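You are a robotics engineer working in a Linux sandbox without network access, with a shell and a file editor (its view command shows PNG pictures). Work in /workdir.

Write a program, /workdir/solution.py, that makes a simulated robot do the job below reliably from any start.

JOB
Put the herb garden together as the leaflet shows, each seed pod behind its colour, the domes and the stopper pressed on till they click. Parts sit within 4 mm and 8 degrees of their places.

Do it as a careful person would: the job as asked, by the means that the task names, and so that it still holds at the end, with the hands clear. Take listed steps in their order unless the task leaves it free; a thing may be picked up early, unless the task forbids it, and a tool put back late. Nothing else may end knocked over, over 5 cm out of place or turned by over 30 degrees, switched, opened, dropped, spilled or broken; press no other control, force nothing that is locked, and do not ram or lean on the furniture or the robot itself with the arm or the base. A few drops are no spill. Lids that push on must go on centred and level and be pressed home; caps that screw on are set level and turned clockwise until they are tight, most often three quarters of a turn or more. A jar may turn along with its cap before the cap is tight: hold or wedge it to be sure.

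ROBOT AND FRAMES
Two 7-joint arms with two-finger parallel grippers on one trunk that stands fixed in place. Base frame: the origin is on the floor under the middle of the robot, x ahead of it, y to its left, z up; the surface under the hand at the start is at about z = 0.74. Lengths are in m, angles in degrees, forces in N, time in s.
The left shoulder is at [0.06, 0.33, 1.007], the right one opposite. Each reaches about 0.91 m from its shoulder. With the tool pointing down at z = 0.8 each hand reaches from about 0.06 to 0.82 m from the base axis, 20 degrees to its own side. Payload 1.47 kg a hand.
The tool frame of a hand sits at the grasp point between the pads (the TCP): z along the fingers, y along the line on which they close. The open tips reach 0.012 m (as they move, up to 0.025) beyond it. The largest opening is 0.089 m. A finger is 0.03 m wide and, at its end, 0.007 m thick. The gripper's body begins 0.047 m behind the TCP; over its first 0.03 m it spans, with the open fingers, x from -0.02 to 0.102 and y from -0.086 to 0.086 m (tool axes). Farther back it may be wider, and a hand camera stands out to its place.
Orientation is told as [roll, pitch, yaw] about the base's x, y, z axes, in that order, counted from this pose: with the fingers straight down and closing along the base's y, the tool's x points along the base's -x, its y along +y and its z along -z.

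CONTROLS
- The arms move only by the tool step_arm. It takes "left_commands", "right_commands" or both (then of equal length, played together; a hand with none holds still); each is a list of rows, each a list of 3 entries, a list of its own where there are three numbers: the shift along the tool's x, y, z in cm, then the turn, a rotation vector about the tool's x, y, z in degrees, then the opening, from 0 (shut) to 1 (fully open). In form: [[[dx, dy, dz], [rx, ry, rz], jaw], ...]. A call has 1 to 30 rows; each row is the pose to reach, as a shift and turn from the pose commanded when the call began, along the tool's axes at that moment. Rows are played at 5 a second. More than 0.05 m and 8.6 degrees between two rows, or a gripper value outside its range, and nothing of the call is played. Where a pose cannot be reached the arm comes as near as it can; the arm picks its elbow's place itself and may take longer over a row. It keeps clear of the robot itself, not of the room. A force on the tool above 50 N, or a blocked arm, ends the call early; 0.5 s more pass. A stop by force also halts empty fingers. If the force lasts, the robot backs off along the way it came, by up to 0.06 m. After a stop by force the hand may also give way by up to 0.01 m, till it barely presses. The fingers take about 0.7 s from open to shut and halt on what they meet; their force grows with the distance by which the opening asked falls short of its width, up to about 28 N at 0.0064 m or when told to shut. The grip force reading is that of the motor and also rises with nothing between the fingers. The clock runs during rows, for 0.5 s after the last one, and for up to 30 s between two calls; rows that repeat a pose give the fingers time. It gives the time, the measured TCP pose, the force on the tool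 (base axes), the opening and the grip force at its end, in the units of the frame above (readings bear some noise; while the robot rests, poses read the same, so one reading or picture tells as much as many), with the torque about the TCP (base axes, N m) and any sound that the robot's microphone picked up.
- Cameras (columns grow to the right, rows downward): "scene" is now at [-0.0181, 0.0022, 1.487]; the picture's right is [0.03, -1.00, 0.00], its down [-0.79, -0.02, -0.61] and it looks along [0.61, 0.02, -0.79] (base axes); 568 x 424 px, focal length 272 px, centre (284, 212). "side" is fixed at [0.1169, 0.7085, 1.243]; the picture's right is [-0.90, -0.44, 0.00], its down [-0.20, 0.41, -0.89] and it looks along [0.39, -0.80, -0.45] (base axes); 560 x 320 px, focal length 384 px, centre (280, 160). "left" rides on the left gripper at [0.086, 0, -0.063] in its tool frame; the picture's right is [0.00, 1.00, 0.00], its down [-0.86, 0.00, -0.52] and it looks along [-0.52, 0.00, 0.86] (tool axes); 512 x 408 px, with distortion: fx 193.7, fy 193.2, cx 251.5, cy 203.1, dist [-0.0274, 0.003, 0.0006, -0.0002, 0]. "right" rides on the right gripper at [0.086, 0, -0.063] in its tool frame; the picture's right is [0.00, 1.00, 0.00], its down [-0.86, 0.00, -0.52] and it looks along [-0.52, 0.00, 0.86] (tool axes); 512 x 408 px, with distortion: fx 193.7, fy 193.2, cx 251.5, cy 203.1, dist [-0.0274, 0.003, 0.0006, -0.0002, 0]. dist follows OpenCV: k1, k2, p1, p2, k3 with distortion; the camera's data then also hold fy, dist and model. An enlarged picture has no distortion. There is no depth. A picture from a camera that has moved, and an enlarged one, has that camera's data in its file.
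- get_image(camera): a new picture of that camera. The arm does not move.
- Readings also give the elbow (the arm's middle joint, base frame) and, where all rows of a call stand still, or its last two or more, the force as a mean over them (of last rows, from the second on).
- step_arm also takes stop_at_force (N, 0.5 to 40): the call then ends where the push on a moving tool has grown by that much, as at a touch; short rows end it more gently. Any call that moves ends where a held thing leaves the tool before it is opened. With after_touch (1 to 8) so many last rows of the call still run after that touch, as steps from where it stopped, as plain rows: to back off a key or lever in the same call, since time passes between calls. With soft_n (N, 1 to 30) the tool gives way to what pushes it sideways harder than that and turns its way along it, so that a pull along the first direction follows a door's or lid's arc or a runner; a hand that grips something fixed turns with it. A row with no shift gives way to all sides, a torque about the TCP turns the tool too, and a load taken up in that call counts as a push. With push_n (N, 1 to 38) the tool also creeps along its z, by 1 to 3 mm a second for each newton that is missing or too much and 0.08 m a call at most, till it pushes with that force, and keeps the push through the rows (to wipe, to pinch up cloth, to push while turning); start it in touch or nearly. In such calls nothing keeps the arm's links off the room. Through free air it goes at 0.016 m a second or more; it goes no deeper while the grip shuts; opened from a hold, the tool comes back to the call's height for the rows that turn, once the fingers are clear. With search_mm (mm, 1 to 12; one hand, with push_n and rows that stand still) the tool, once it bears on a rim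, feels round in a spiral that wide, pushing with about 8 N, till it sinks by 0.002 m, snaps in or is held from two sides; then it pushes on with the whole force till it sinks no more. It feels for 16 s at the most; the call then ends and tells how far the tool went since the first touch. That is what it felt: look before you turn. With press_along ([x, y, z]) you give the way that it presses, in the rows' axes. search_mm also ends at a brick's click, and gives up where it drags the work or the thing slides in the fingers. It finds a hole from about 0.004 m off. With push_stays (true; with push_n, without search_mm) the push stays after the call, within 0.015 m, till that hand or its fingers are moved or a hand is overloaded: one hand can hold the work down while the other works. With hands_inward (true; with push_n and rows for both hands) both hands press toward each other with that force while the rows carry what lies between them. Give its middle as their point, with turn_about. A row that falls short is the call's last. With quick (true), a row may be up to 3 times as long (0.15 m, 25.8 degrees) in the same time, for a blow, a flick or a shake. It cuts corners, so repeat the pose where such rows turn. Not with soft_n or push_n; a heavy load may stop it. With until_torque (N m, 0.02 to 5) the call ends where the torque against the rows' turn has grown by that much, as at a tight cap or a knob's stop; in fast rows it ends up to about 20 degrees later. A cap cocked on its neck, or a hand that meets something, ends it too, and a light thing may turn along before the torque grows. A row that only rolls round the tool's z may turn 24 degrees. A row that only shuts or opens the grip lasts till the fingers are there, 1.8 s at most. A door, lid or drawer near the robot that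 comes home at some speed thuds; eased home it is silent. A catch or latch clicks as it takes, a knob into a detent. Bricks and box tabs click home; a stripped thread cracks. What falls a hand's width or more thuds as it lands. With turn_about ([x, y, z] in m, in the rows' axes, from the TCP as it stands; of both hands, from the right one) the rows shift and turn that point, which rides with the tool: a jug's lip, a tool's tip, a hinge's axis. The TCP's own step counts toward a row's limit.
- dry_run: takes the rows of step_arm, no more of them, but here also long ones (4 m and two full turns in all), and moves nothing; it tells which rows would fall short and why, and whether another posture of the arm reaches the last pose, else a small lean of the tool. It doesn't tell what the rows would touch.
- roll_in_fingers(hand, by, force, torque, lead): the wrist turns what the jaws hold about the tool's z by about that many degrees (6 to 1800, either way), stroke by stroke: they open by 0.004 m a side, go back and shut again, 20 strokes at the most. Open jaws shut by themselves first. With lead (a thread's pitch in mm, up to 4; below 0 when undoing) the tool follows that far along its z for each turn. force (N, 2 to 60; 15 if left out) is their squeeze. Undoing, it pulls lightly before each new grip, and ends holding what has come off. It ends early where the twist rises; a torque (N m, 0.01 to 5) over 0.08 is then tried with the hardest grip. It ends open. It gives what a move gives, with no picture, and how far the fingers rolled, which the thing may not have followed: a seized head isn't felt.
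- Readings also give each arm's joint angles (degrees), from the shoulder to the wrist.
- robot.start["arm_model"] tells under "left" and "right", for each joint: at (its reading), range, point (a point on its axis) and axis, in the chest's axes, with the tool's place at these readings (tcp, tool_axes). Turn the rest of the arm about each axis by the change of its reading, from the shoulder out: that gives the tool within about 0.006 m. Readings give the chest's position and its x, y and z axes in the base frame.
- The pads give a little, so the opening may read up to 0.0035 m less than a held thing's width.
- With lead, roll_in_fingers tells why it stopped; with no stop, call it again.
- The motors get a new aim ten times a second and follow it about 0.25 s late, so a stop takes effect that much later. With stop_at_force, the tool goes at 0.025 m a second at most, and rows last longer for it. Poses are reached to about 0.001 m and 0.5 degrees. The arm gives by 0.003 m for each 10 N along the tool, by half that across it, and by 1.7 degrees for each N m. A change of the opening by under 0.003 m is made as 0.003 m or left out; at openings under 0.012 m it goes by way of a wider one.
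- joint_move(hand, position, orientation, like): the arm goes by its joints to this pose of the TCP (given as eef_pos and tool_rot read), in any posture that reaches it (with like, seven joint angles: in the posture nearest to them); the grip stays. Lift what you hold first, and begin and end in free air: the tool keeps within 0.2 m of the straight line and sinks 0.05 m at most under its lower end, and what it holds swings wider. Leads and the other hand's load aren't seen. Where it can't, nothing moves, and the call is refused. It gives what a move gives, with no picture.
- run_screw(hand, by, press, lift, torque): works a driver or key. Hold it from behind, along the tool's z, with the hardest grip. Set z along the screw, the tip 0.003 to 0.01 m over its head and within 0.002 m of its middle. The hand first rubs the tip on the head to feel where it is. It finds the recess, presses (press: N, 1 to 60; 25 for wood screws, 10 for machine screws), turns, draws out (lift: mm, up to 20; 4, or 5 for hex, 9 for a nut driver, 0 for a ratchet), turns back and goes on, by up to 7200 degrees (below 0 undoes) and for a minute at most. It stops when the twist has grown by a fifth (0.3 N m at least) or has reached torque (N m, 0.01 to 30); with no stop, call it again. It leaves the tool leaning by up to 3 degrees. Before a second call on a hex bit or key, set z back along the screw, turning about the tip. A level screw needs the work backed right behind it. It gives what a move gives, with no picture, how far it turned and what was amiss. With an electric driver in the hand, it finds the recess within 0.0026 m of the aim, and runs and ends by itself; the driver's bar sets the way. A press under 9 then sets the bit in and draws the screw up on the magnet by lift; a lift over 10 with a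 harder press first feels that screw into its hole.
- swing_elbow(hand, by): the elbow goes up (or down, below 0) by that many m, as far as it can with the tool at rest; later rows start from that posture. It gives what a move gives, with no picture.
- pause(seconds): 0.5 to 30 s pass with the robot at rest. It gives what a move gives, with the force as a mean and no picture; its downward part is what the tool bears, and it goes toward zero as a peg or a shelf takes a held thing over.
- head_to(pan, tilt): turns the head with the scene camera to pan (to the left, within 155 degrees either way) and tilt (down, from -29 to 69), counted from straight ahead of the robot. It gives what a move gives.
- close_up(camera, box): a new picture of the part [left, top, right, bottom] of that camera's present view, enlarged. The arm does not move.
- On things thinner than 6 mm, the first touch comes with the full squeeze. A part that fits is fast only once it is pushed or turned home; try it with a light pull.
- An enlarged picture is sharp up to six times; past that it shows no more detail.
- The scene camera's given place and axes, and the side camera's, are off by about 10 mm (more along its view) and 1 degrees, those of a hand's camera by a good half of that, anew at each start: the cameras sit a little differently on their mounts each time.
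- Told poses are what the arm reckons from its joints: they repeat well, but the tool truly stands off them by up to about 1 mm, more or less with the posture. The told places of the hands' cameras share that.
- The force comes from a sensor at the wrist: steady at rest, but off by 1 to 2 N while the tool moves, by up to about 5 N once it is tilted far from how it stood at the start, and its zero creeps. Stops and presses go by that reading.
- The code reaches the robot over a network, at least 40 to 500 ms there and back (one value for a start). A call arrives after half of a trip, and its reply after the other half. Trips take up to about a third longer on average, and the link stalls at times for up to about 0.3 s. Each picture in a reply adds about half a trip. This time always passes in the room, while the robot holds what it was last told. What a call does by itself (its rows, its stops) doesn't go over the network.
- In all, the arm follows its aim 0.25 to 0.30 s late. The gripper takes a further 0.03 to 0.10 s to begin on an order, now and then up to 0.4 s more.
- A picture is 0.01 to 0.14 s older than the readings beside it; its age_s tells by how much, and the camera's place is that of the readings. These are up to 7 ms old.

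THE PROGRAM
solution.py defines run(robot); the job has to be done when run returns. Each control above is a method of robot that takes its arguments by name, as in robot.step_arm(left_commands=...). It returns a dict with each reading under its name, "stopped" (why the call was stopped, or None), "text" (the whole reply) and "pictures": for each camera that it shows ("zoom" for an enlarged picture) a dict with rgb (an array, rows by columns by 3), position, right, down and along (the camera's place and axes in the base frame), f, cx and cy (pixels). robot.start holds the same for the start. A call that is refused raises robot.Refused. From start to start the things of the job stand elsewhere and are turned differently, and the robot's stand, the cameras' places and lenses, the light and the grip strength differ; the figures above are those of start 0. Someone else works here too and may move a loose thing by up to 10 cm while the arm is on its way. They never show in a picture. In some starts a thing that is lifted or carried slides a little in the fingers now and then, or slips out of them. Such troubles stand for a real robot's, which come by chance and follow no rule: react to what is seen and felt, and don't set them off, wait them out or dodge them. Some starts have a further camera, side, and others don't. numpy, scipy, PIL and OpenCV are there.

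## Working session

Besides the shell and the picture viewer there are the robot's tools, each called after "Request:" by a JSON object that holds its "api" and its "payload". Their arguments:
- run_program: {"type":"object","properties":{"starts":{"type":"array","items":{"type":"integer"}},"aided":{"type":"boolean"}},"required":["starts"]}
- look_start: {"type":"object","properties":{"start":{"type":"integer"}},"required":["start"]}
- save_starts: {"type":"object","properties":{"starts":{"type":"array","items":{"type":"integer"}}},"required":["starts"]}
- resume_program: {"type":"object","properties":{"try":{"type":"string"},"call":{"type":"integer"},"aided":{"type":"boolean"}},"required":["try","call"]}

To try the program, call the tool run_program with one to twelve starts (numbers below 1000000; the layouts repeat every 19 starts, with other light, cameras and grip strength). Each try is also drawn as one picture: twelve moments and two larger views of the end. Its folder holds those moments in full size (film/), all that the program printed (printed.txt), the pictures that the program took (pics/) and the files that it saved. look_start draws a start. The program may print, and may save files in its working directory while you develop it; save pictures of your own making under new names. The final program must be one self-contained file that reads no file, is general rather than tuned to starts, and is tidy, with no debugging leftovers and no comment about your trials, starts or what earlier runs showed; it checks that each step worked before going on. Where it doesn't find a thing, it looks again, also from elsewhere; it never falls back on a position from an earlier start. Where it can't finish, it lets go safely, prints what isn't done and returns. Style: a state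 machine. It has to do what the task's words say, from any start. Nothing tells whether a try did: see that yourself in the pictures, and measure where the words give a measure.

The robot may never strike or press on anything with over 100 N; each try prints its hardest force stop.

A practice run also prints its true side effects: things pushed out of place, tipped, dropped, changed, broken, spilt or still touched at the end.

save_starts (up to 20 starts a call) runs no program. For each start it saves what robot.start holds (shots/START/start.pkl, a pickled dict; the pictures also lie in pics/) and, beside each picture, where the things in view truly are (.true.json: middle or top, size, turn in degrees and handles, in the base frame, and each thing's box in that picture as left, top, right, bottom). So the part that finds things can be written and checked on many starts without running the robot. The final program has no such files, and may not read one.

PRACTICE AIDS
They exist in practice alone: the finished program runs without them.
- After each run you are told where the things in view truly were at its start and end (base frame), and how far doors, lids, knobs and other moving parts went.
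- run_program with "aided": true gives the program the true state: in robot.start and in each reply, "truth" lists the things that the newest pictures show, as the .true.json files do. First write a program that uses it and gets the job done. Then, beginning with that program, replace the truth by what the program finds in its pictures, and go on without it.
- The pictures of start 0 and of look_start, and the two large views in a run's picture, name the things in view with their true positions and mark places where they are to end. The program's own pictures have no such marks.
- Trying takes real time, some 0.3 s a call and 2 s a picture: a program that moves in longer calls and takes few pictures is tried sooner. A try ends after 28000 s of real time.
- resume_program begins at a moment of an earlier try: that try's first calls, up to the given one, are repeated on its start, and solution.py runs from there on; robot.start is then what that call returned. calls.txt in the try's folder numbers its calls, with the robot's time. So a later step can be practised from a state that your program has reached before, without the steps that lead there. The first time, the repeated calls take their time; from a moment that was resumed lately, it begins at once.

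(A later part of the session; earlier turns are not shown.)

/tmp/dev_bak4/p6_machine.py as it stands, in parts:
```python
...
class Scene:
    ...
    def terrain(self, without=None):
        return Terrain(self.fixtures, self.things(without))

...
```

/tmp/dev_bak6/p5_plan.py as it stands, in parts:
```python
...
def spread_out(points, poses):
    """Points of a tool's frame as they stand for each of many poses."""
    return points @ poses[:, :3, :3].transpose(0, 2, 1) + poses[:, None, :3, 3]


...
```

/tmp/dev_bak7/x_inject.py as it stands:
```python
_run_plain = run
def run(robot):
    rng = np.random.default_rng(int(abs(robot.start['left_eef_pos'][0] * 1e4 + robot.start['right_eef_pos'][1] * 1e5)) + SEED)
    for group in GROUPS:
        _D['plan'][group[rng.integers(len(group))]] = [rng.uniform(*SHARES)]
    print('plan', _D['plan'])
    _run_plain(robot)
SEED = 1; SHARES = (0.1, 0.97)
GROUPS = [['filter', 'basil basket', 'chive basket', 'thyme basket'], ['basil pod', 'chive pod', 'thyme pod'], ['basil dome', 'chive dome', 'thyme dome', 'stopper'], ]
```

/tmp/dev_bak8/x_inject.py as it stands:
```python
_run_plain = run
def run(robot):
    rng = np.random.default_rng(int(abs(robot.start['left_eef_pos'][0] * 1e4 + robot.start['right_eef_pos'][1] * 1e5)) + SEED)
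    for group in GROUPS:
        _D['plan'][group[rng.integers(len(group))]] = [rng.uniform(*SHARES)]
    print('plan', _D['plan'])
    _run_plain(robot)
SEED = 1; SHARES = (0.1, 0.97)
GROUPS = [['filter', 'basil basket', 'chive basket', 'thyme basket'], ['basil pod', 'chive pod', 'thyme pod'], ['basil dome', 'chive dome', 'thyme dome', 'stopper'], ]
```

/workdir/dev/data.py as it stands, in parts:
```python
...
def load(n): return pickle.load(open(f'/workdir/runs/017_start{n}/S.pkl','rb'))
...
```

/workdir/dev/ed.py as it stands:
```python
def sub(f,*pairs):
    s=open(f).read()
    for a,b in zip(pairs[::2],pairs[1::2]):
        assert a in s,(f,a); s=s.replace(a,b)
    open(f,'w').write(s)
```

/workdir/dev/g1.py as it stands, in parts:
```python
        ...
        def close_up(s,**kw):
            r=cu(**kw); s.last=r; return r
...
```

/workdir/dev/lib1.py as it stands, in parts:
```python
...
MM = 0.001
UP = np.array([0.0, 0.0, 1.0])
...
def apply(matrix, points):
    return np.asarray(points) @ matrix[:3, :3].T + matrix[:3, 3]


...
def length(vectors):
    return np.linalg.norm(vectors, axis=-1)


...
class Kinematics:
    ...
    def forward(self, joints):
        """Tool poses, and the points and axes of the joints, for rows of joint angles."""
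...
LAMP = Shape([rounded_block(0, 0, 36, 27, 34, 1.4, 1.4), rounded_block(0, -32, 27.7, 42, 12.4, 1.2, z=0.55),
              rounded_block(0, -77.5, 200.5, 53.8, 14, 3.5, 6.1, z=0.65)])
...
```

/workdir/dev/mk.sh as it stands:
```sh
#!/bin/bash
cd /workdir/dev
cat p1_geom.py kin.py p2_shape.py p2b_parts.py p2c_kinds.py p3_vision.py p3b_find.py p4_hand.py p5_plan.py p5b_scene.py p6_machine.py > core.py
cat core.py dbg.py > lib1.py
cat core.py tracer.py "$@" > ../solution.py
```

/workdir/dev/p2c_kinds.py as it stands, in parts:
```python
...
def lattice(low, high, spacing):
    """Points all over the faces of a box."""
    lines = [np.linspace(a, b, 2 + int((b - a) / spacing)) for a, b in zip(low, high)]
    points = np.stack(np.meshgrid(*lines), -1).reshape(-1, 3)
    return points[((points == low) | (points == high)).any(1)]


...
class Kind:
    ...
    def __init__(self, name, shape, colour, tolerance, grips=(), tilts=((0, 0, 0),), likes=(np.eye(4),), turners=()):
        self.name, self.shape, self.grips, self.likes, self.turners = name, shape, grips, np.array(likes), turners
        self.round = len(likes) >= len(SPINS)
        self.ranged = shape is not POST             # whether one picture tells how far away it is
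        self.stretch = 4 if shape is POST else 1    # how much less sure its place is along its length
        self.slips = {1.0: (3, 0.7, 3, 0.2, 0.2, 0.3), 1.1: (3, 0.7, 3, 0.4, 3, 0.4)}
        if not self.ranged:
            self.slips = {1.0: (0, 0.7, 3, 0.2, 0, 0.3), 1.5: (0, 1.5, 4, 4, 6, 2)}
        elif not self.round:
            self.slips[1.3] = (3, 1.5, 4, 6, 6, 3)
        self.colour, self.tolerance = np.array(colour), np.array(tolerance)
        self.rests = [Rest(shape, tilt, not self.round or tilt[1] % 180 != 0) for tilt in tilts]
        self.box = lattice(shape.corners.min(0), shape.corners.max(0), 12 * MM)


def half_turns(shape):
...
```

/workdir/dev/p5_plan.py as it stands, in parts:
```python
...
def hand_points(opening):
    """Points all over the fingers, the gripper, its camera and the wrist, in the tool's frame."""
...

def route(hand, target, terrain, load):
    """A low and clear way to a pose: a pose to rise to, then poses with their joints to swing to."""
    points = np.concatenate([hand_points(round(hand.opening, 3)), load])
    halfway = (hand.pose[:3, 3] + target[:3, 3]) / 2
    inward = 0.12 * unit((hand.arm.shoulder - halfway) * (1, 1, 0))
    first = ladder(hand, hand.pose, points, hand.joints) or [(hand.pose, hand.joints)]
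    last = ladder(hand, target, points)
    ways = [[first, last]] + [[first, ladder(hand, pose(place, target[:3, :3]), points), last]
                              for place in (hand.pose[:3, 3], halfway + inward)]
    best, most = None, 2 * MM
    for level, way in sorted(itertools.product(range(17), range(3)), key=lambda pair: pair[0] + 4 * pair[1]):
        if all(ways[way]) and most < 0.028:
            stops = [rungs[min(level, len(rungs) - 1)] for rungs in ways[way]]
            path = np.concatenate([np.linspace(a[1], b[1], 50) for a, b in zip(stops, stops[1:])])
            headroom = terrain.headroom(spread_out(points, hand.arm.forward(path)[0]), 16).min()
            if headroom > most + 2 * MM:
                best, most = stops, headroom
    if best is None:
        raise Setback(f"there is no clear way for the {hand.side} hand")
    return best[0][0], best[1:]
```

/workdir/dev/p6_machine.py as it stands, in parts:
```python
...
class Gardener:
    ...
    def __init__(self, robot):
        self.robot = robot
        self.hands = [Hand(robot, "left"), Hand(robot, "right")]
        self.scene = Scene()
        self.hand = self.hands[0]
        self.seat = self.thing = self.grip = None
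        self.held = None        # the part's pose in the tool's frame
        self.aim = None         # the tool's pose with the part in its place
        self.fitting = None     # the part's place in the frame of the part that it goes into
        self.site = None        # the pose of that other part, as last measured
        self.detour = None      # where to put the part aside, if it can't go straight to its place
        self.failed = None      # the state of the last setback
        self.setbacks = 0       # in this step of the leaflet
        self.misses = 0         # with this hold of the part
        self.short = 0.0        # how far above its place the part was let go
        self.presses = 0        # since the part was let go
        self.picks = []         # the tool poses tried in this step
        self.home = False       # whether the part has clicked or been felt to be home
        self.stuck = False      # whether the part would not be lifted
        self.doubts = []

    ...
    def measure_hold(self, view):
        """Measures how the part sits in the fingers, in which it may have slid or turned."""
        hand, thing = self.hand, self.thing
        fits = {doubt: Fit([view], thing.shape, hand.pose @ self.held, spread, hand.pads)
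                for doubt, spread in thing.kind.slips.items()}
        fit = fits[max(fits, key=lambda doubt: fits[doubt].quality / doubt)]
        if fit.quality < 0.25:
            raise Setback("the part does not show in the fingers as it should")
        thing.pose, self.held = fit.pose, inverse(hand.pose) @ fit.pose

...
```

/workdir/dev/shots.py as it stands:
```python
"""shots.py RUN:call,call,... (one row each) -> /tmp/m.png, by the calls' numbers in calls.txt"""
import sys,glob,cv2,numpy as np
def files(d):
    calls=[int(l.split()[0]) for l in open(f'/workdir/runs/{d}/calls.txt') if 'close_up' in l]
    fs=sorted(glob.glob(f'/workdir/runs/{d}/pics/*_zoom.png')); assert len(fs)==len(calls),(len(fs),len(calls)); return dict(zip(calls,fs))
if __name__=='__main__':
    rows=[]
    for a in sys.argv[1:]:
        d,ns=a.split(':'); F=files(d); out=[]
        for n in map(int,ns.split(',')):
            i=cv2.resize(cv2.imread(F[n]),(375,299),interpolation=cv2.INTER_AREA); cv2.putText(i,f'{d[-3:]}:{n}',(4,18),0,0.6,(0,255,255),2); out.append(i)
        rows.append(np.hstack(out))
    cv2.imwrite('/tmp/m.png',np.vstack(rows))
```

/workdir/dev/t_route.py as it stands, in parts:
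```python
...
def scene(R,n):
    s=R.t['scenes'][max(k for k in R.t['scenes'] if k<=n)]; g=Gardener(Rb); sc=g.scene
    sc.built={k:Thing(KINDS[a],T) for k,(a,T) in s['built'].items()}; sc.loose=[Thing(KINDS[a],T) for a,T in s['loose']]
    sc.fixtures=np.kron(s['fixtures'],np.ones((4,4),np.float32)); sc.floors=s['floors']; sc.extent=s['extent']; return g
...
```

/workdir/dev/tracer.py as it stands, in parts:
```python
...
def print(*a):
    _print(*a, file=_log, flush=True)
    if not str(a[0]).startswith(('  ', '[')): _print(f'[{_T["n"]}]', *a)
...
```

```bash
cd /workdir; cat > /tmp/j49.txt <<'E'
152;591 -67 775 -89;599 -30 773;577 -67 818 -90;567 -143 804;565 8 814;566 7 804;566 -67 814;566 -67 804;567 -143 814;650 -67 865 -89;603 -68 948 -89;566 -67 834;567 -143 834;566 7 834;609 -179 817
153;509 151 775 22;472 144 773;514 138 818 23;448 99 804;448 100 814;517 129 804;518 128 814;586 157 804;586 157 814;487 205 865 -158;505 162 948 22;586 157 834;517 129 834;448 99 834;606 209 817
154;535 103 775 165;570 85 773;539 116 818 166;468 144 804;614 107 814;541 125 804;541 124 814;615 106 804;469 144 814;520 46 865 165;532 91 948 165;468 144 834;541 125 834;615 106 834;423 113 817
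155;522 95 775 178;560 85 774;521 108 818 178;521 118 804;595 116 814;446 120 804;522 118 814;596 116 804;445 121 814;520 36 865 178;521 82 948 178;446 120 834;521 118 834;596 116 834;408 80 817
156;553 82 775 -2;517 91 773;553 68 818 -3;476 61 804;477 62 814;551 58 804;551 58 814;627 53 804;628 54 814;556 140 865 178;555 94 948 -2;627 53 834;551 58 834;476 61 834;666 94 817
157;541 29 775 -38;517 58 773;532 18 818 -38;585 -36 804;466 55 814;466 55 804;525 11 814;525 10 804;584 -35 814;577 75 865 142;549 38 948 -38;466 55 834;525 10 834;585 -36 834;640 -26 817
158;558 -107 775 -11;524 -92 773;555 -120 818 -11;626 -145 804;479 -115 814;552 -130 804;552 -129 814;479 -115 804;625 -144 814;569 -49 865 -11;561 -95 948 -11;626 -145 834;552 -130 834;479 -115 834;671 -111 817
159;596 115 775 175;633 103 773;597 129 818 175;598 140 804;673 134 814;523 146 804;598 141 814;673 133 804;523 147 814;591 57 865 175;595 103 948 175;598 140 834;523 146 834;673 133 834;483 109 817
E
python3 dev/judge.py /tmp/j49.txt; ls runs/049_start159 runs/049_start159/film; grep close_up runs/049_start159/calls.txt | awk '{printf "%s(%d) ",$1,$2}'
```

```text
152 worst lamp [ 1.2 -1.8  0. ] 2.2 mm lamp [ 1.2 -1.8  0. ] yaws [-1.0, 0.0, 0.0]
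153 worst lamp [ 0.4 -2.1  0. ] 2.1 mm lamp [ 0.4 -2.1  0. ] yaws [1.0, 0.0, 0.0]
154 worst stopper [-1.2  2.   0. ] 2.4 mm lamp [-0.2 -1.4  0. ] yaws [1.0, 0.0, 0.0]
155 worst thyme [2.9 0.4 0. ] 2.9 mm lamp [ 0.5 -0.8  0. ] yaws [0.0, 0.0, 0.0]
156 worst basket2 [-0.  -2.7  0. ] 2.7 mm lamp [ 1.6 -1.7  0. ] yaws [-1.0, 0.0, 0.0]
157 worst basil [-0.1 -2.   0. ] 2.0 mm lamp [ 0.8 -1.8  0. ] yaws [0.0, 0.0, 0.0]
158 worst thyme [-2.2  0.2  0. ] 2.2 mm lamp [ 0.7 -1.4  0. ] yaws [0.0, 0.0, 0.0]
159 worst chive [ 0.3 -2.4  0. ] 2.4 mm lamp [-0.  -1.8  0. ] yaws [0.0, 0.0, 0.0]
runs/049_start159:
calls.txt
film
film.png
pics
printed.txt
solution.py

runs/049_start159/film:
00_0s.png
01_34s.png
02_64s.png
03_93s.png
04_151s.png
05_189s.png
06_252s.png
07_323s.png
08_398s.png
09_493s.png
10_610s.png
11_748s.png
5(9) 8(13) 12(24) 15(28) 18(31) 21(35) 24(38) 29(50) 32(53) 35(59) 38(63) 41(66) 44(70) 47(73) 50(80) 53(84) 58(90) 61(94) 64(129) 67(134) 74(145) 77(148) 84(158) 92(169) 95(175) 98(179) 105(190) 108(193) 110(195) 117(206) 120(212) 123(218) 130(228) 133(231) 135(232) 137(234) 144(245) 147(250) 150(253) 155(260) 158(263) 163(276) 166(281) 173(292) 176(295) 181(302) 184(307) 187(312) 194(322) 197(325) 202(332) 205(336) 208(340) 215(349) 218(352) 223(359) 226(363) 229(368) 236(377) 239(379) 241(381) 246(389) 249(393) 252(398) 259(407) 262(410) 267(417) 272(425) 275(430) 282(441) 285(444) 290(451) 295(461) 298(465) 305(475) 308(478) 315(489) 320(499) 323(503) 330(512) 333(515) 340(525) 343(529) 346(533) 353(542) 356(545) 363(556) 366(561) 369(565) 376(574) 379(577) 386(588) 394(599) 397(604) 400(607) 409(621) 414(626) 417(629) 422(637) 426(643) 429(647) 436(656) 440(660) 448(675) 451(679) 454(682) 457(685) 462(692) 465(695) 468(698) 471(702) 476(717) 479(721) 486(731) 489(733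) 491(735) 493(737) 498(744) 
```

View /workdir/runs/049_start159/film.png

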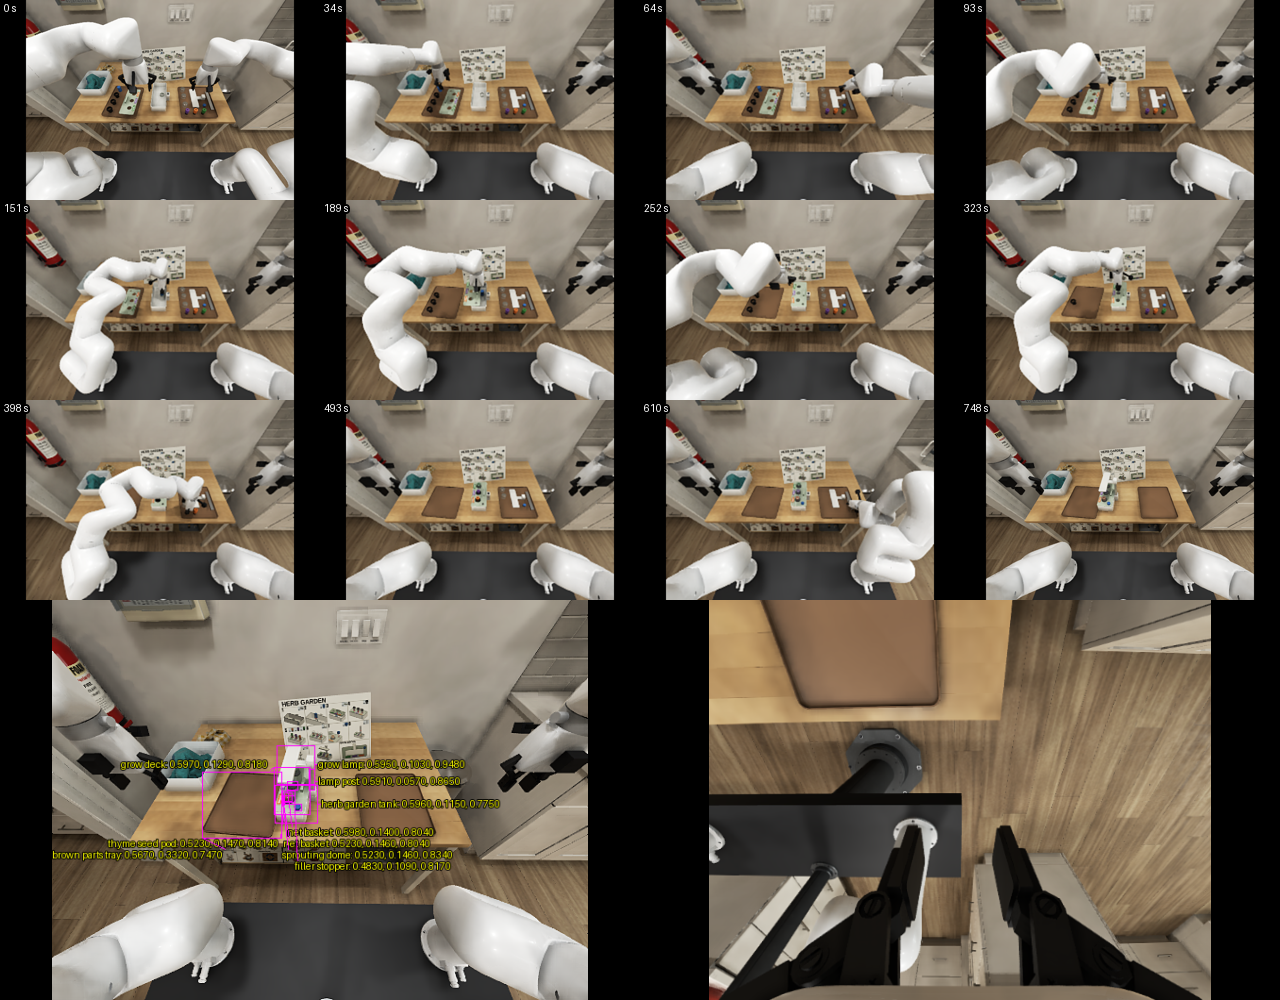

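```bash
cd /workdir/dev; sed -n 410,452p ../runs/049_start159/calls.txt | cut -c1-150 | tr '\n' ';'; python3 shots.py 049_start159:417,422,426,429 049_start159:436,440,448,451
```

```text
410 622.6 s step_arm;411 624.6 s step_arm;412 625.4 s step_arm;413 626.8 s step_arm;414 626.9 s close_up;415 627.9 s step_arm;416 629.3 s step_arm;417 629.4 s close_up;418 630.9 s step_arm;419 634.1 s step_arm;420 635.4 s step_arm;421 637.0 s step_arm;422 637.0 s close_up;423 638.8 s step_arm;424 641.3 s joint_move;425 643.3 s step_arm;426 643.3 s close_up;427 644.4 s step_arm;428 647.6 s step_arm;429 647.7 s close_up;430 649.4 s step_arm;431 651.0 s step_arm;432 652.0 s step_arm;433 654.0 s step_arm;434 655.6 s joint_move;435 656.8 s step_arm;436 656.9 s close_up;437 658.2 s step_arm;438 659.3 s joint_move;439 660.5 s step_arm;440 660.6 s close_up;441 663.5 s joint_move;442 666.6 s step_arm;443 668.9 s step_arm;444 670.1 s step_arm;445 671.8 s step_arm;446 674.1 s joint_move;447 675.7 s step_arm;448 675.7 s close_up;449 678.0 s joint_move;450 679.2 s step_arm;451 679.2 s close_up;452 680.9 s joint_move;
```

View /tmp/m.png

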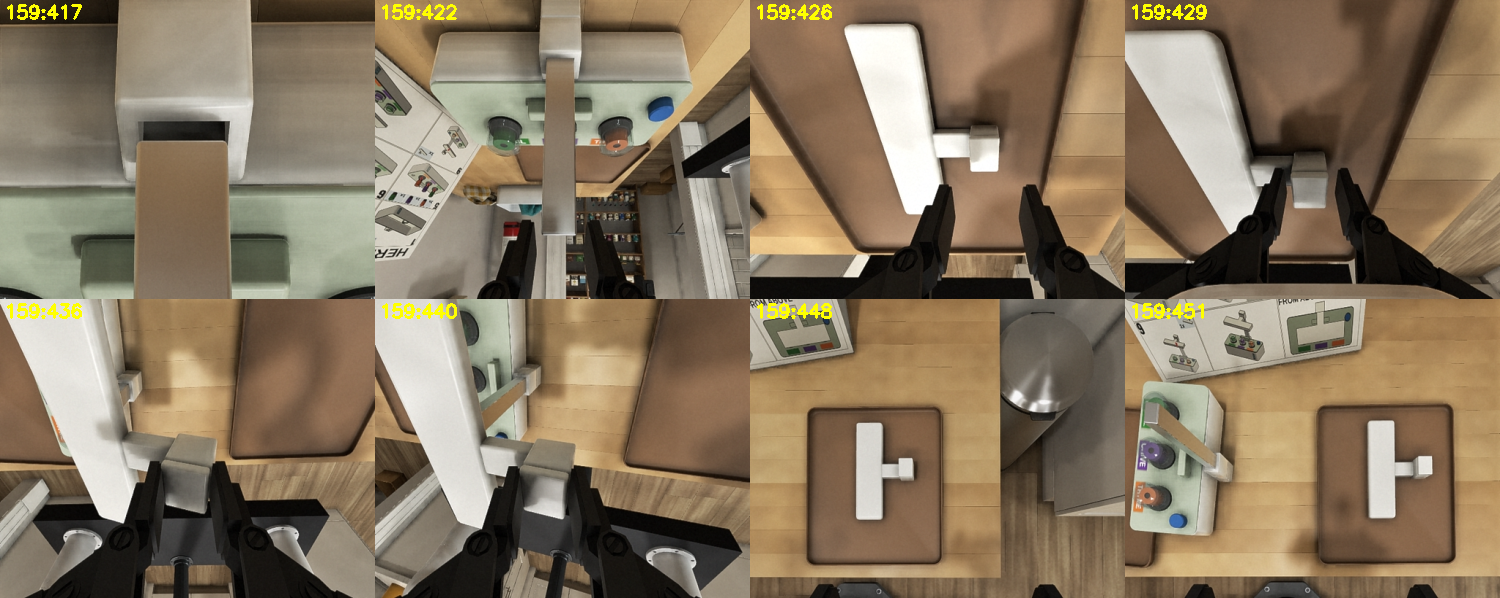

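```bash
cd /workdir; cp dev/core.py /tmp/final_3948f6f.py; cat > solution.py <<'E'
import pickle, cv2
def run(robot):
    s = robot.start
    for k in ('right_eef_pos', 'right_tool_rot', 'right_joint angles', 'right_grip_width', 'right_force'): print(k, s.get(k))
    out = {}
    for cam in ('scene', 'right'):
        r = robot.get_image(camera=cam); out[cam] = r['pictures'][cam]
    r = robot.close_up(camera='right', box=[96, 76, 416, 332]); out['zoom'] = r['pictures']['zoom']
    pickle.dump(dict(out=out, start={k: v for k, v in s.items() if k != 'pictures'}), open('S.pkl', 'wb'))
E
```

```text
(no output)
```

Request:
{"api": "resume_program", "payload": {"try": "049_start159", "call": 433}}

```text
start 159: the program ran to its end; ended at 655 s after 3 calls; force stops 0; side effects: garden lamp is still touched; picture: runs/050_start159/film.png
truly, at the start (base frame, m): herb garden tank middle [0.593, 0.018, 0.775], turned 178.0 degrees; filter cartridge middle [0.686, 0.397, 0.77], turned -96.0 degrees; grow deck middle [0.562, 0.276, 0.76], turned -6.0 degrees; net basket middle [0.461, 0.42, 0.766], turned -96.0 degrees; basil seed pod middle [0.441, -0.308, 0.772], turned -90.0 degrees; net basket middle [0.536, 0.412, 0.766], turned -96.0 degrees; chive seed pod middle [0.441, -0.183, 0.772], turned -90.0 degrees; net basket middle [0.612, 0.404, 0.766], turned -96.0 degrees; thyme seed pod middle [0.441, -0.245, 0.772], turned -90.0 degrees; lamp post middle [0.564, -0.389, 0.752], turned -90.0 degrees; grow lamp middle [0.593, -0.298, 0.761], turned -180.0 degrees; sprouting dome middle [0.685, -0.178, 0.761], turned -90.0 degrees; sprouting dome middle [0.608, -0.179, 0.761], turned -90.0 degrees; sprouting dome middle [0.518, -0.179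, 0.761], turned -90.0 degrees; filler stopper middle [0.512, -0.335, 0.755], turned -90.0 degrees; brown parts tray middle [0.563, -0.277, 0.747], turned -90.0 degrees
truly, at the end (base frame, m): herb garden tank middle [0.598, 0.016, 0.775], turned 177.0 degrees; filter cartridge middle [0.636, 0.005, 0.773], turned -127.0 degrees; grow deck middle [0.599, 0.03, 0.818], turned 178.0 degrees; net basket middle [0.599, 0.039, 0.804], turned -159.0 degrees; basil seed pod middle [0.673, 0.036, 0.814], turned -77.0 degrees; net basket middle [0.525, 0.043, 0.804], turned -131.0 degrees; chive seed pod middle [0.598, 0.039, 0.814], turned -61.0 degrees; net basket middle [0.673, 0.036, 0.804], turned -130.0 degrees; thyme seed pod middle [0.524, 0.043, 0.814], turned -68.0 degrees; lamp post middle [0.596, -0.044, 0.865], turned 177.0 degrees; grow lamp middle [0.595, -0.304, 0.972], turned -180.0 degrees; sprouting dome middle [0.599, 0.039, 0.834], turned -62.0 degrees; sprouting dome middle [0.525, 0.043, 0.834], turned -64.0 degrees; sprouting dome middle [0.673, 0.036, 0.834], turned -63.0 degrees; filler stopper middle [0.485, 0.003, 0.817], turned -122.0 degrees; brown parts tray middle [0.563, -0.277, 0.747], turned -90.0 degrees
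right_eef_pos [0.5905, -0.3436, 1.0164]
right_tool_rot [0.1, -0.2, 179.8]
right_joint angles [0.2, 10.4, -1.8, 96.0, 0.2, 73.7, -1.4]
right_grip_width 0.0296
right_force [0.3, 0.0, -1.5]
```

```bash
cd /workdir; cp dev/core.py solution.py; ls -t runs | head -2
```

```text
050_start159
049_start158
```

```bash
cd /workdir; md5sum solution.py; python3 - <<'E'
import pickle,cv2,numpy as np
S=pickle.load(open('runs/050_start159/S.pkl','rb'))['out']
sc=S['scene']['rgb'][...,::-1]
a=cv2.resize(sc[120:300,300:526],(512,408),interpolation=cv2.INTER_CUBIC)
b=cv2.resize(S['right']['rgb'][...,::-1],(512,408)); c=cv2.resize(S['zoom']['rgb'][...,::-1],(512,408))
cv2.imwrite('/tmp/m.png',np.hstack([a,b,c]))
E
grep -h -A14 "== lamp" runs/04[0147]_start*/log.txt runs/03[679]*/log.txt | grep -E "width|align +LAMP" | awk '/width/{w=$4;k=0} /LAMP/{if(++k==3)print w,$0}' | cut -c1-110 | sort | awk '{print}' | head -70
```

```text
3948f6fd1f1348817fea37c8e0677f90  solution.py
26.6     441 align    LAMP    q0.77 n153 d[-0.14  0.67  0.    0.13  0.36  0.58]
26.7     412 align    LAMP    q0.73 n155 d[ 1.76  0.01  1.07 -0.14  0.78  0.72]
26.7     418 align    LAMP    q0.83 n139 d[-0.8   0.04 -0.09  0.05  0.62  0.42]
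26.7     431 align    LAMP    q0.81 n162 d[-0.45  0.08 -0.89  0.11 -0.14 -0.15]
26.7     432 align    LAMP    q0.91 n159 d[-0.22 -0.09 -0.38  0.28  0.55  0.47]
26.7     433 align    LAMP    q0.68 n210 d[-1.11 -1.16 -4.39 -9.71 -1.53  1.  ]
26.7     443 align    LAMP    q0.87 n162 d[ 0.19 -0.21 -0.21  0.14  0.26  0.37]
26.8     404 align    LAMP    q0.84 n147 d[-0.3  -0.73  0.52 -0.25  0.55  0.61]
26.8     407 align    LAMP    q0.78 n177 d[-0.32  0.12 -0.87  0.3   0.01  0.04]
26.8     413 align    LAMP    q0.81 n203 d[ 0.48 -0.39 -0.68  0.47  0.17  0.41]
26.8     417 align    LAMP    q0.84 n182 d[-0.02  1.18 -6.7  -0.35  0.33  0.44]
26.8     422 align    LAMP    q0.81 n197 d[ 0.72 -0.48 -0.94 -0.26  0.38 -0.61]
26.8     431 align    LAMP    q0.89 n158 d[-0.12 -0.22 -0.31  0.2   0.33  0.31]
26.8     433 align    LAMP    q0.81 n158 d[ 0.72  0.77  0.71 -0.39  0.54  0.43]
26.8     438 align    LAMP    q0.81 n134 d[ 0.18  0.26  1.02 -0.33  0.47  0.34]
26.8     453 align    LAMP    q0.69 n209 d[ 0.27  1.18 -0.27  0.2   0.41  0.49]
26.8     491 align    LAMP    q0.82 n153 d[ 2.02  1.06 -0.24 -0.42  0.55  0.68]
26.9     412 align    LAMP    q0.88 n166 d[-0.2  -0.51 -0.75  0.44  0.05  0.05]
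26.9     413 align    LAMP    q0.79 n181 d[0.52 0.9  0.22 0.02 0.53 0.56]
26.9     418 align    LAMP    q0.78 n178 d[ 0.46 -0.34 -0.57  0.41  0.19  0.27]
26.9     418 align    LAMP    q0.87 n152 d[ 0.97  0.01 -0.36  0.22  0.43  0.2 ]
26.9     422 align    LAMP    q0.78 n152 d[ 0.77 -0.5  -1.   -0.89 -3.23  0.45]
26.9     433 align    LAMP    q0.83 n149 d[ 0.83 -0.02  0.93 -0.22  0.63  0.5 ]
26.9     438 align    LAMP    q0.84 n154 d[-0.18 -0.36 -0.02  0.04  0.3   0.22]
26.9     447 align    LAMP    q0.78 n156 d[-0.78 -0.27  0.1   0.18  0.28  0.11]
26.9     460 align    LAMP    q0.75 n183 d[-0.24  1.01 -3.62  0.26 -1.65 -0.07]
27.1     429 align    LAMP    q0.82 n145 d[-0.74  0.15 -0.4   0.54  0.35  0.22]
27.1     859 align    LAMP    q0.72 n177 d[-0.76  0.05 -2.31  0.19  2.56  0.26]
27.2     403 align    LAMP    q0.84 n160 d[ 0.27  0.12 -0.24  0.04  0.62  0.38]
27.2     406 align    LAMP    q0.88 n160 d[ 0.23 -0.23  0.54 -0.2   0.57 -0.05]
27.2     419 align    LAMP    q0.81 n174 d[ 0.21  0.25 -0.92  0.61  0.18  0.17]
27.2     434 align    LAMP    q0.80 n182 d[-1.37 -0.33 -0.37  0.55  0.18  0.3 ]
27.2     449 align    LAMP    q0.79 n162 d[ 0.15  0.45 -6.04  0.4   0.41 -0.15]
27.3     406 align    LAMP    q0.81 n157 d[ 0.12  0.11  0.26 -0.09  0.72  0.74]
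27.3     408 align    LAMP    q0.86 n157 d[-0.21 -0.29 -0.18  0.14  0.4   0.15]
27.3     424 align    LAMP    q0.79 n188 d[ 0.85 -0.12 -0.15  0.29  0.48  0.43]
27.3     430 align    LAMP    q0.78 n183 d[ 0.15  0.16 -0.35  0.36  0.27  0.23]
27.3     450 align    LAMP    q0.77 n170 d[-1.03  0.24 -0.61 -0.19  0.56 -0.36]
35.9     445 align    LAMP    q0.71 n93 d[ 0.96 -0.79 -0.43  0.27 -0.28 -0.25]
35.9     459 align    LAMP    q0.64 n80 d[0.99 0.38 0.32 0.39 0.24 0.18]
36.0     413 align    LAMP    q0.79 n82 d[-1.48  0.39 -2.38 -0.35  0.78 -0.19]
36.0     421 align    LAMP    q0.60 n97 d[ 0.93  1.48 -0.26 -0.5  -0.03  0.28]
36.0     431 align    LAMP    q0.79 n84 d[-2.98  0.24 -2.03  0.24 -2.85 -0.56]
36.0     439 align    LAMP    q0.76 n95 d[-0.84  1.73 -1.3  -0.61  0.74  0.9 ]
36.0     446 align    LAMP    q0.74 n90 d[-1.18  0.53 -2.78  1.13 -3.48 -1.42]
36.1     409 align    LAMP    q0.76 n75 d[ 0.7  -0.66 -0.6  -0.05 -4.07  0.17]
36.1     416 align    LAMP    q0.82 n79 d[ 0.46 -0.04 -1.3  -0.43  0.63  0.64]
```

View /tmp/m.png

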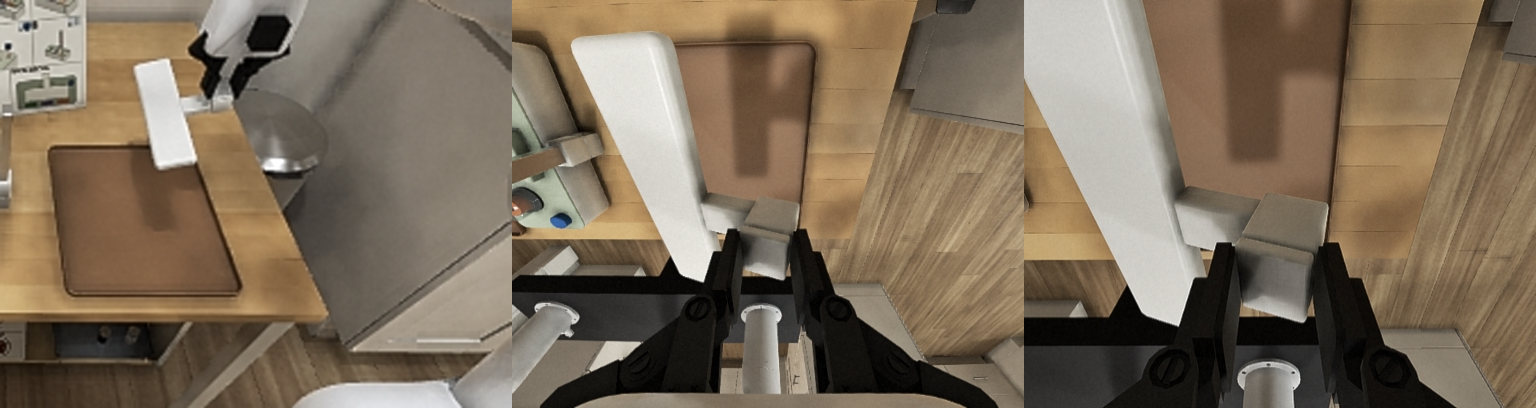

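```bash
cd /workdir; cat runs/043_start146/printed.txt | head -5; echo; cat runs/044_start146/printed.txt | head; grep -l -- "-9.71" runs/*/log.txt; f=$(grep -l -- "-9.71" runs/*/log.txt | head -1); grep -A40 "== lamp" $f | cut -c1-120; cat dev/x_inject.py | head -60
```

```text
deck: the part slipped out of the fingers
deck: the part slipped out of the fingers
basil basket: the part is not where it was
lamp: the part does not go in
lamp: the part does not go in

[66] filter: the part is not where it was
[458] The herb garden is put together.
runs/036_start53/log.txt
runs/037_start62/log.txt
  == lamp right at [ 623.72 -315.23  760.46] heading 2 lean -10
    423 approach LAMP    q0.79 n219 d[-0.32  0.77  0.69  0.    0.   -0.14]
    423 approach LAMP    q0.85 n219 d[-0.44  0.75  0.64  0.07  0.55  0.23]
    423 approach LAMP    q0.36 n183 d[-0.44  0.57  0.14  0.    0.   -0.23]
    425 grasp    lower False -> 0.0 F[ 0.   0.1 -0.1]
    426 grasp    LAMP    q0.79 n184 d[ 0.85 -0.42  1.36  0.    0.    0.05]
    426 grasp    LAMP    q0.85 n183 d[ 0.32 -0.64  1.13  0.34  0.51  0.53]
    426 grasp    LAMP    q0.38 n173 d[-0.19 -0.81  0.69  0.    0.    0.65]
    429 grasp    lift True dF[ 0.4  0.  -0.8]
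    call 429 width 26.7
    call 432 place heading -163 lean -10 [  29.   29.   10.   69.   -9.   73. -158.]
    433 align    LAMP    q0.31 n200 d[-3.78 -0.02 -3.7  -0.02 -0.05  0.18]
    433 align    LAMP    q0.30 n200 d[-0.89  0.38 -3.45 -0.12  0.03 -0.04]
    433 align    LAMP    q0.68 n210 d[-1.11 -1.16 -4.39 -9.71 -1.53  1.  ]
    433 align    POST    q0.76 n77 d[ 1.43 -0.77  0.01  0.06 -0.15 -0.04]
    436 align    LAMP    q0.73 n233 d[ 0.82  0.48  1.13 -0.    0.01 -0.38]
    436 align    LAMP    q0.75 n232 d[-0.96  0.41 -0.87  0.17  2.51 -0.5 ]
    436 align    LAMP    q0.76 n231 d[-1.14  0.48 -1.01  0.35  2.25 -0.67]
    436 align    POST    q0.80 n153 d[-0.24 -1.56  0.17  0.1  -0.01  0.03]
    438 align    LAMP    q0.69 n235 d[-1.77  0.16 -1.3   0.08  0.14 -0.54]
    438 align    LAMP    q0.75 n234 d[-2.1   0.05 -2.1   0.17  2.03 -0.22]
    438 align    LAMP    q0.75 n235 d[-2.16  0.07 -2.16  0.24  1.95 -0.27]
    438 align    POST    q0.82 n238 d[-0.26 -1.58  0.05  0.11  0.    0.01]
    440 align    LAMP    q0.72 n236 d[ 0.05  0.01 -0.11  0.01  0.08 -0.13]
    440 align    LAMP    q0.75 n234 d[-0.11 -0.06 -0.65  0.07  1.37  0.1 ]
    440 align    LAMP    q0.75 n234 d[-0.1  -0.07 -0.65  0.08  1.38  0.1 ]
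    440 align    POST    q0.81 n325 d[-0.75 -1.66 -0.26  0.14 -0.12 -0.18]
    442 insert   lower True -> 6.8 F[0.3 0.3 0.7]
    445 check    LAMP    q0.74 n198 d[ 0.05 -1.72  0.32  2.31  0.29  0.18]
    445 check    LAMP    q0.75 n200 d[-0.07 -1.88  0.72  2.72  0.27  0.3 ]
[445 712s cpu91] choose
[445 712s cpu91] finish
The herb garden is put together.
SEED = 2; SHARES = (0.05, 0.97)
GROUPS = [['deck', 'post', 'lamp'], ['stopper', 'filter', 'chive pod', 'chive dome', 'chive basket']]
```

```bash
cd /workdir; for f in runs/04[0147]_start*/log.txt runs/03[6789]*/log.txt; do grep -A16 "== deck" $f | grep -E "align +DECK" | sed -n 3p; done | sed 's/.*d\[//;s/\]//' | awk '{printf "%s/%s/%s ",$3,$4,$5}'; echo; sed -n 1,25p dev/dbg.py; python3 - <<'E'
import json,glob
f=sorted(glob.glob('/workdir/runs/049_start159/pics/*zoom.json'))[7]; print(f,json.load(open(f)))
E
```

```text
0.56/0.19/-0.19 -0.19/-0.28/0.11 0.02/-0.25/0.04 0.34/0.17/0.09 0.19/0.22/-0.17 0.02/0.06/-0.09 0.03/-0.14/-0.09 0.18/-0.12/-0.1 1.02/0.44/0.1 0.06/-0.08/-0.07 0.06/-0.03/-0.19 0.21/0.29/-0.17 0.19/0.04/-0.03 -0.38/-0.17/-0.02 0.38/0.17/0.23 -0.14/-0.28/-0.18 -0.54/-0.1/-0.07 0.02/-0.03/-0.07 0.15/-0.04/-0.12 0.19/0.02/-0.09 0.23/0.36/-0.11 -3.87/0.42/0.7 -0.08/-0.11/-0.12 -0.03/-0.33/-0.1 -0.29/-0.09/-0.02 -0.33/-0.26/-0.12 -0.07/-0.19/-0.12 0.05/0.04/-0.13 -0.4/-0.25/0.06 -0.25/-0.14/-0. 0.3/0.25/-0.22 0.28/-0.17/0.02 0.45/0.14/-0.15 -0.42/0.09/-0.03 -0.3/-0.3/-0.26 -7.17/6.23/-7.44 -0.05/0.06/-0.07 -3.11/0.1/-0.36 0.4/0.22/0.11 -0.35/0.2/0.03 -0.35/-0.21/-0.09 1.03/-0.14/0.22 -2.29/0.32/-0.03 0.21/-0.33/-0.2 -0.17/0.08/-0.05 -0.19/0.04/0.05 -0.07/-0./-0.21 0.22/-0.11/-0.03 -0.58/-0.33/-0.09 0.2/-0.18/-0.03 -0.63/-0.3/-0.04 -0.13/-0./-0.03 -0.09/-0.09/-0.15 


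# ---- dev helpers
def overlay(view, things, sc=1, colour=(255,0,0), others=(), gamma=1.0):
    im=np.clip(view.image,0,255); im=(255*(im/255)**gamma).astype('u1')
    im=cv2.resize(im,None,fx=sc,fy=sc,interpolation=cv2.INTER_CUBIC)
    for shape,T in things:
        P,uv,n=view.edge_points(shape,T,others)
        for u,v in uv: cv2.circle(im,(int(((u+.5)*sc-.5)*16),int(((v+.5)*sc-.5)*16)),12,colour,-1,cv2.LINE_AA,4)
    return im
def sheet(ims,cols,name):
    h=max(i.shape[0] for i in ims); w=max(i.shape[1] for i in ims)
    M=np.zeros(((len(ims)+cols-1)//cols*h,cols*w,3),np.uint8)
    for k,i in enumerate(ims): M[k//cols*h:k//cols*h+i.shape[0],k%cols*w:k%cols*w+i.shape[1]]=i
    cv2.imwrite(name,M[...,::-1])
class FakeHand:
    def __init__(s,pose_,opening,mount): s.pose,s.opening,s.mount=pose_,opening,mount
/workdir/runs/049_start159/pics/034_zoom.json {'position': [0.4491, -0.4005, 1.1999], 'right': [-0.0021, -1.0, 0.0029], 'down': [-0.9999, 0.0021, -0.0131], 'along': [0.0131, -0.0029, -0.9999], 'f': 296.5, 'cx': 248.3, 'cy': 326.5, 'age_s': 0.028}
```

```bash
cd /workdir/dev; cat t_route.py | head -40; python3 - <<'E'
from ed import sub
sub('p5_plan.py',
'''def route(hand, target, terrain, load):
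    """A low and clear way to a pose: a pose to rise to, then poses with their joints to swing to."""
    points = np.concatenate([hand_points(round(hand.opening, 3)), load])
''','''def route(hand, target, terrain, load=np.zeros((0, 3)), sags=()):
    """A low and clear way to a pose: a pose to rise to, then poses with their joints to swing to.

    `load` holds points on what the hand carries; where it can, the way leaves them room to sink by `sags`.
    """
    points = np.concatenate([hand_points(round(hand.opening, 3)), load])
    sunk = np.pad(sags, (len(points) - len(load), 0))[:, None] * UP
''',
'''    best, most = None, 2 * MM
''','''    best, most = None, -np.inf
''',
'''            headroom = terrain.headroom(spread_out(points, hand.arm.forward(path)[0]), 16).min()
            if headroom > most + 2 * MM:
''','''            swept = spread_out(points, hand.arm.forward(path)[0])
            headroom = terrain.headroom(swept - sunk, 16).min()
            if headroom > most + 2 * MM and terrain.headroom(swept, 16).min() > 4 * MM:
''')
sub('p6_machine.py',
'''        hand = self.hand
        if hand.held_width:
            start, stops = route(hand, target, self.scene.terrain(self.thing), apply(self.held, self.thing.kind.box))
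        else:
            start, stops = route(hand, target, self.scene.terrain(), np.zeros((0, 3)))
''','''        hand, thing = self.hand, self.thing
        if hand.held_width:
            load = apply(self.held, thing.kind.box)
            start, stops = route(hand, target, self.scene.terrain(thing), load, thing.kind.sags)
        else:
            start, stops = route(hand, target, self.scene.terrain())
''')
sub('p2c_kinds.py',
'''        self.box = lattice(shape.corners.min(0), shape.corners.max(0), 12 * MM)
''','''        self.box = lattice(shape.corners.min(0), shape.corners.max(0), 12 * MM)
        self.sags = 0.4 * length(self.box[:, :2]) * (shape is LAMP)     # held by its socket, its head may sink
''')
E
./mk.sh; cp /tmp/final_3948f6f.py ../solution.py
```

```text
from rp import *
class Rb: start=pickle.load(open('/workdir/shots/0/start.pkl','rb'))
def scene(R,n):
    s=R.t['scenes'][max(k for k in R.t['scenes'] if k<=n)]; g=Gardener(Rb); sc=g.scene
    sc.built={k:Thing(KINDS[a],T) for k,(a,T) in s['built'].items()}; sc.loose=[Thing(KINDS[a],T) for a,T in s['loose']]
    sc.fixtures=np.kron(s['fixtures'],np.ones((4,4),np.float32)); sc.floors=s['floors']; sc.extent=s['extent']; return g
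def check(g,start,stops,thing):
    h=g.hand; ter=g.scene.terrain(thing); S=thing.shape
    dense=apply(g.held,lattice(S.corners.min(0),S.corners.max(0),0.008)); js=[h.arm.inverse([start],h.joints)[0][0]]+[j for _,j in stops]
    print('start z %.3f'%start[2,3],[ (p[:3,3].round(3),j.round()) for p,j in stops])
    for a,b in zip(js,js[1:]):
        T=h.arm.forward(np.linspace(a,b,100))[0]
        print(' load',(ter.headroom(spread_out(dense,T),4)[::5]*1000).round(),'\n hand',(ter.headroom(spread_out(hand_points(h.opening),T),4)[::5]*1000).round())
if __name__=='__main__':
    R=Run('026_start32'); g=scene(R,443); h=g.hand=g.hands[1]; f=[f for f in R.t['fits'] if f['n']==443][0]; T=R.t['views'][443]['T']
    g.thing=[t for t in g.scene.loose if t.kind.name=='post'][0]; g.held=inverse(T)@f['pose']; g.seat=g.scene.seats[-2]; g.grip=POST_GRIPS[0]
    h.pose=raised(T,0.005); h.joints=h.arm.inverse([h.pose],np.array([67,36,-4,84,-53,99,-52.]))[0][0]; h.opening=0.024
    pl=g.thing.origin@g.thing.kind.likes; g.take_aim(pl); print(g.aim.round(2))
    check(g,*route(h,raised(g.aim,0.025),g.scene.terrain(g.thing),apply(g.held,KINDS["post"].box)),g.thing)
    R=Run('026_start27'); g=scene(R,512); h=g.hand=g.hands[1]; f=[f for f in R.t['fits'] if f['n']==512][0]; T=R.t['views'][512]['T']
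    g.thing=g.scene.loose[0]; g.held=inverse(T)@f['pose']; g.seat=g.scene.seats[-1]; g.grip=KINDS['lamp'].grips[0]
    h.pose=raised(T,0.03); h.joints=h.arm.inverse([h.pose])[0][0]; h.opening=0.027; g.take_aim(g.scene.seat_places(g.seat))
    check(g,*route(h,raised(g.aim,0.062),g.scene.terrain(g.thing),apply(g.held,KINDS["lamp"].box)),g.thing)
```

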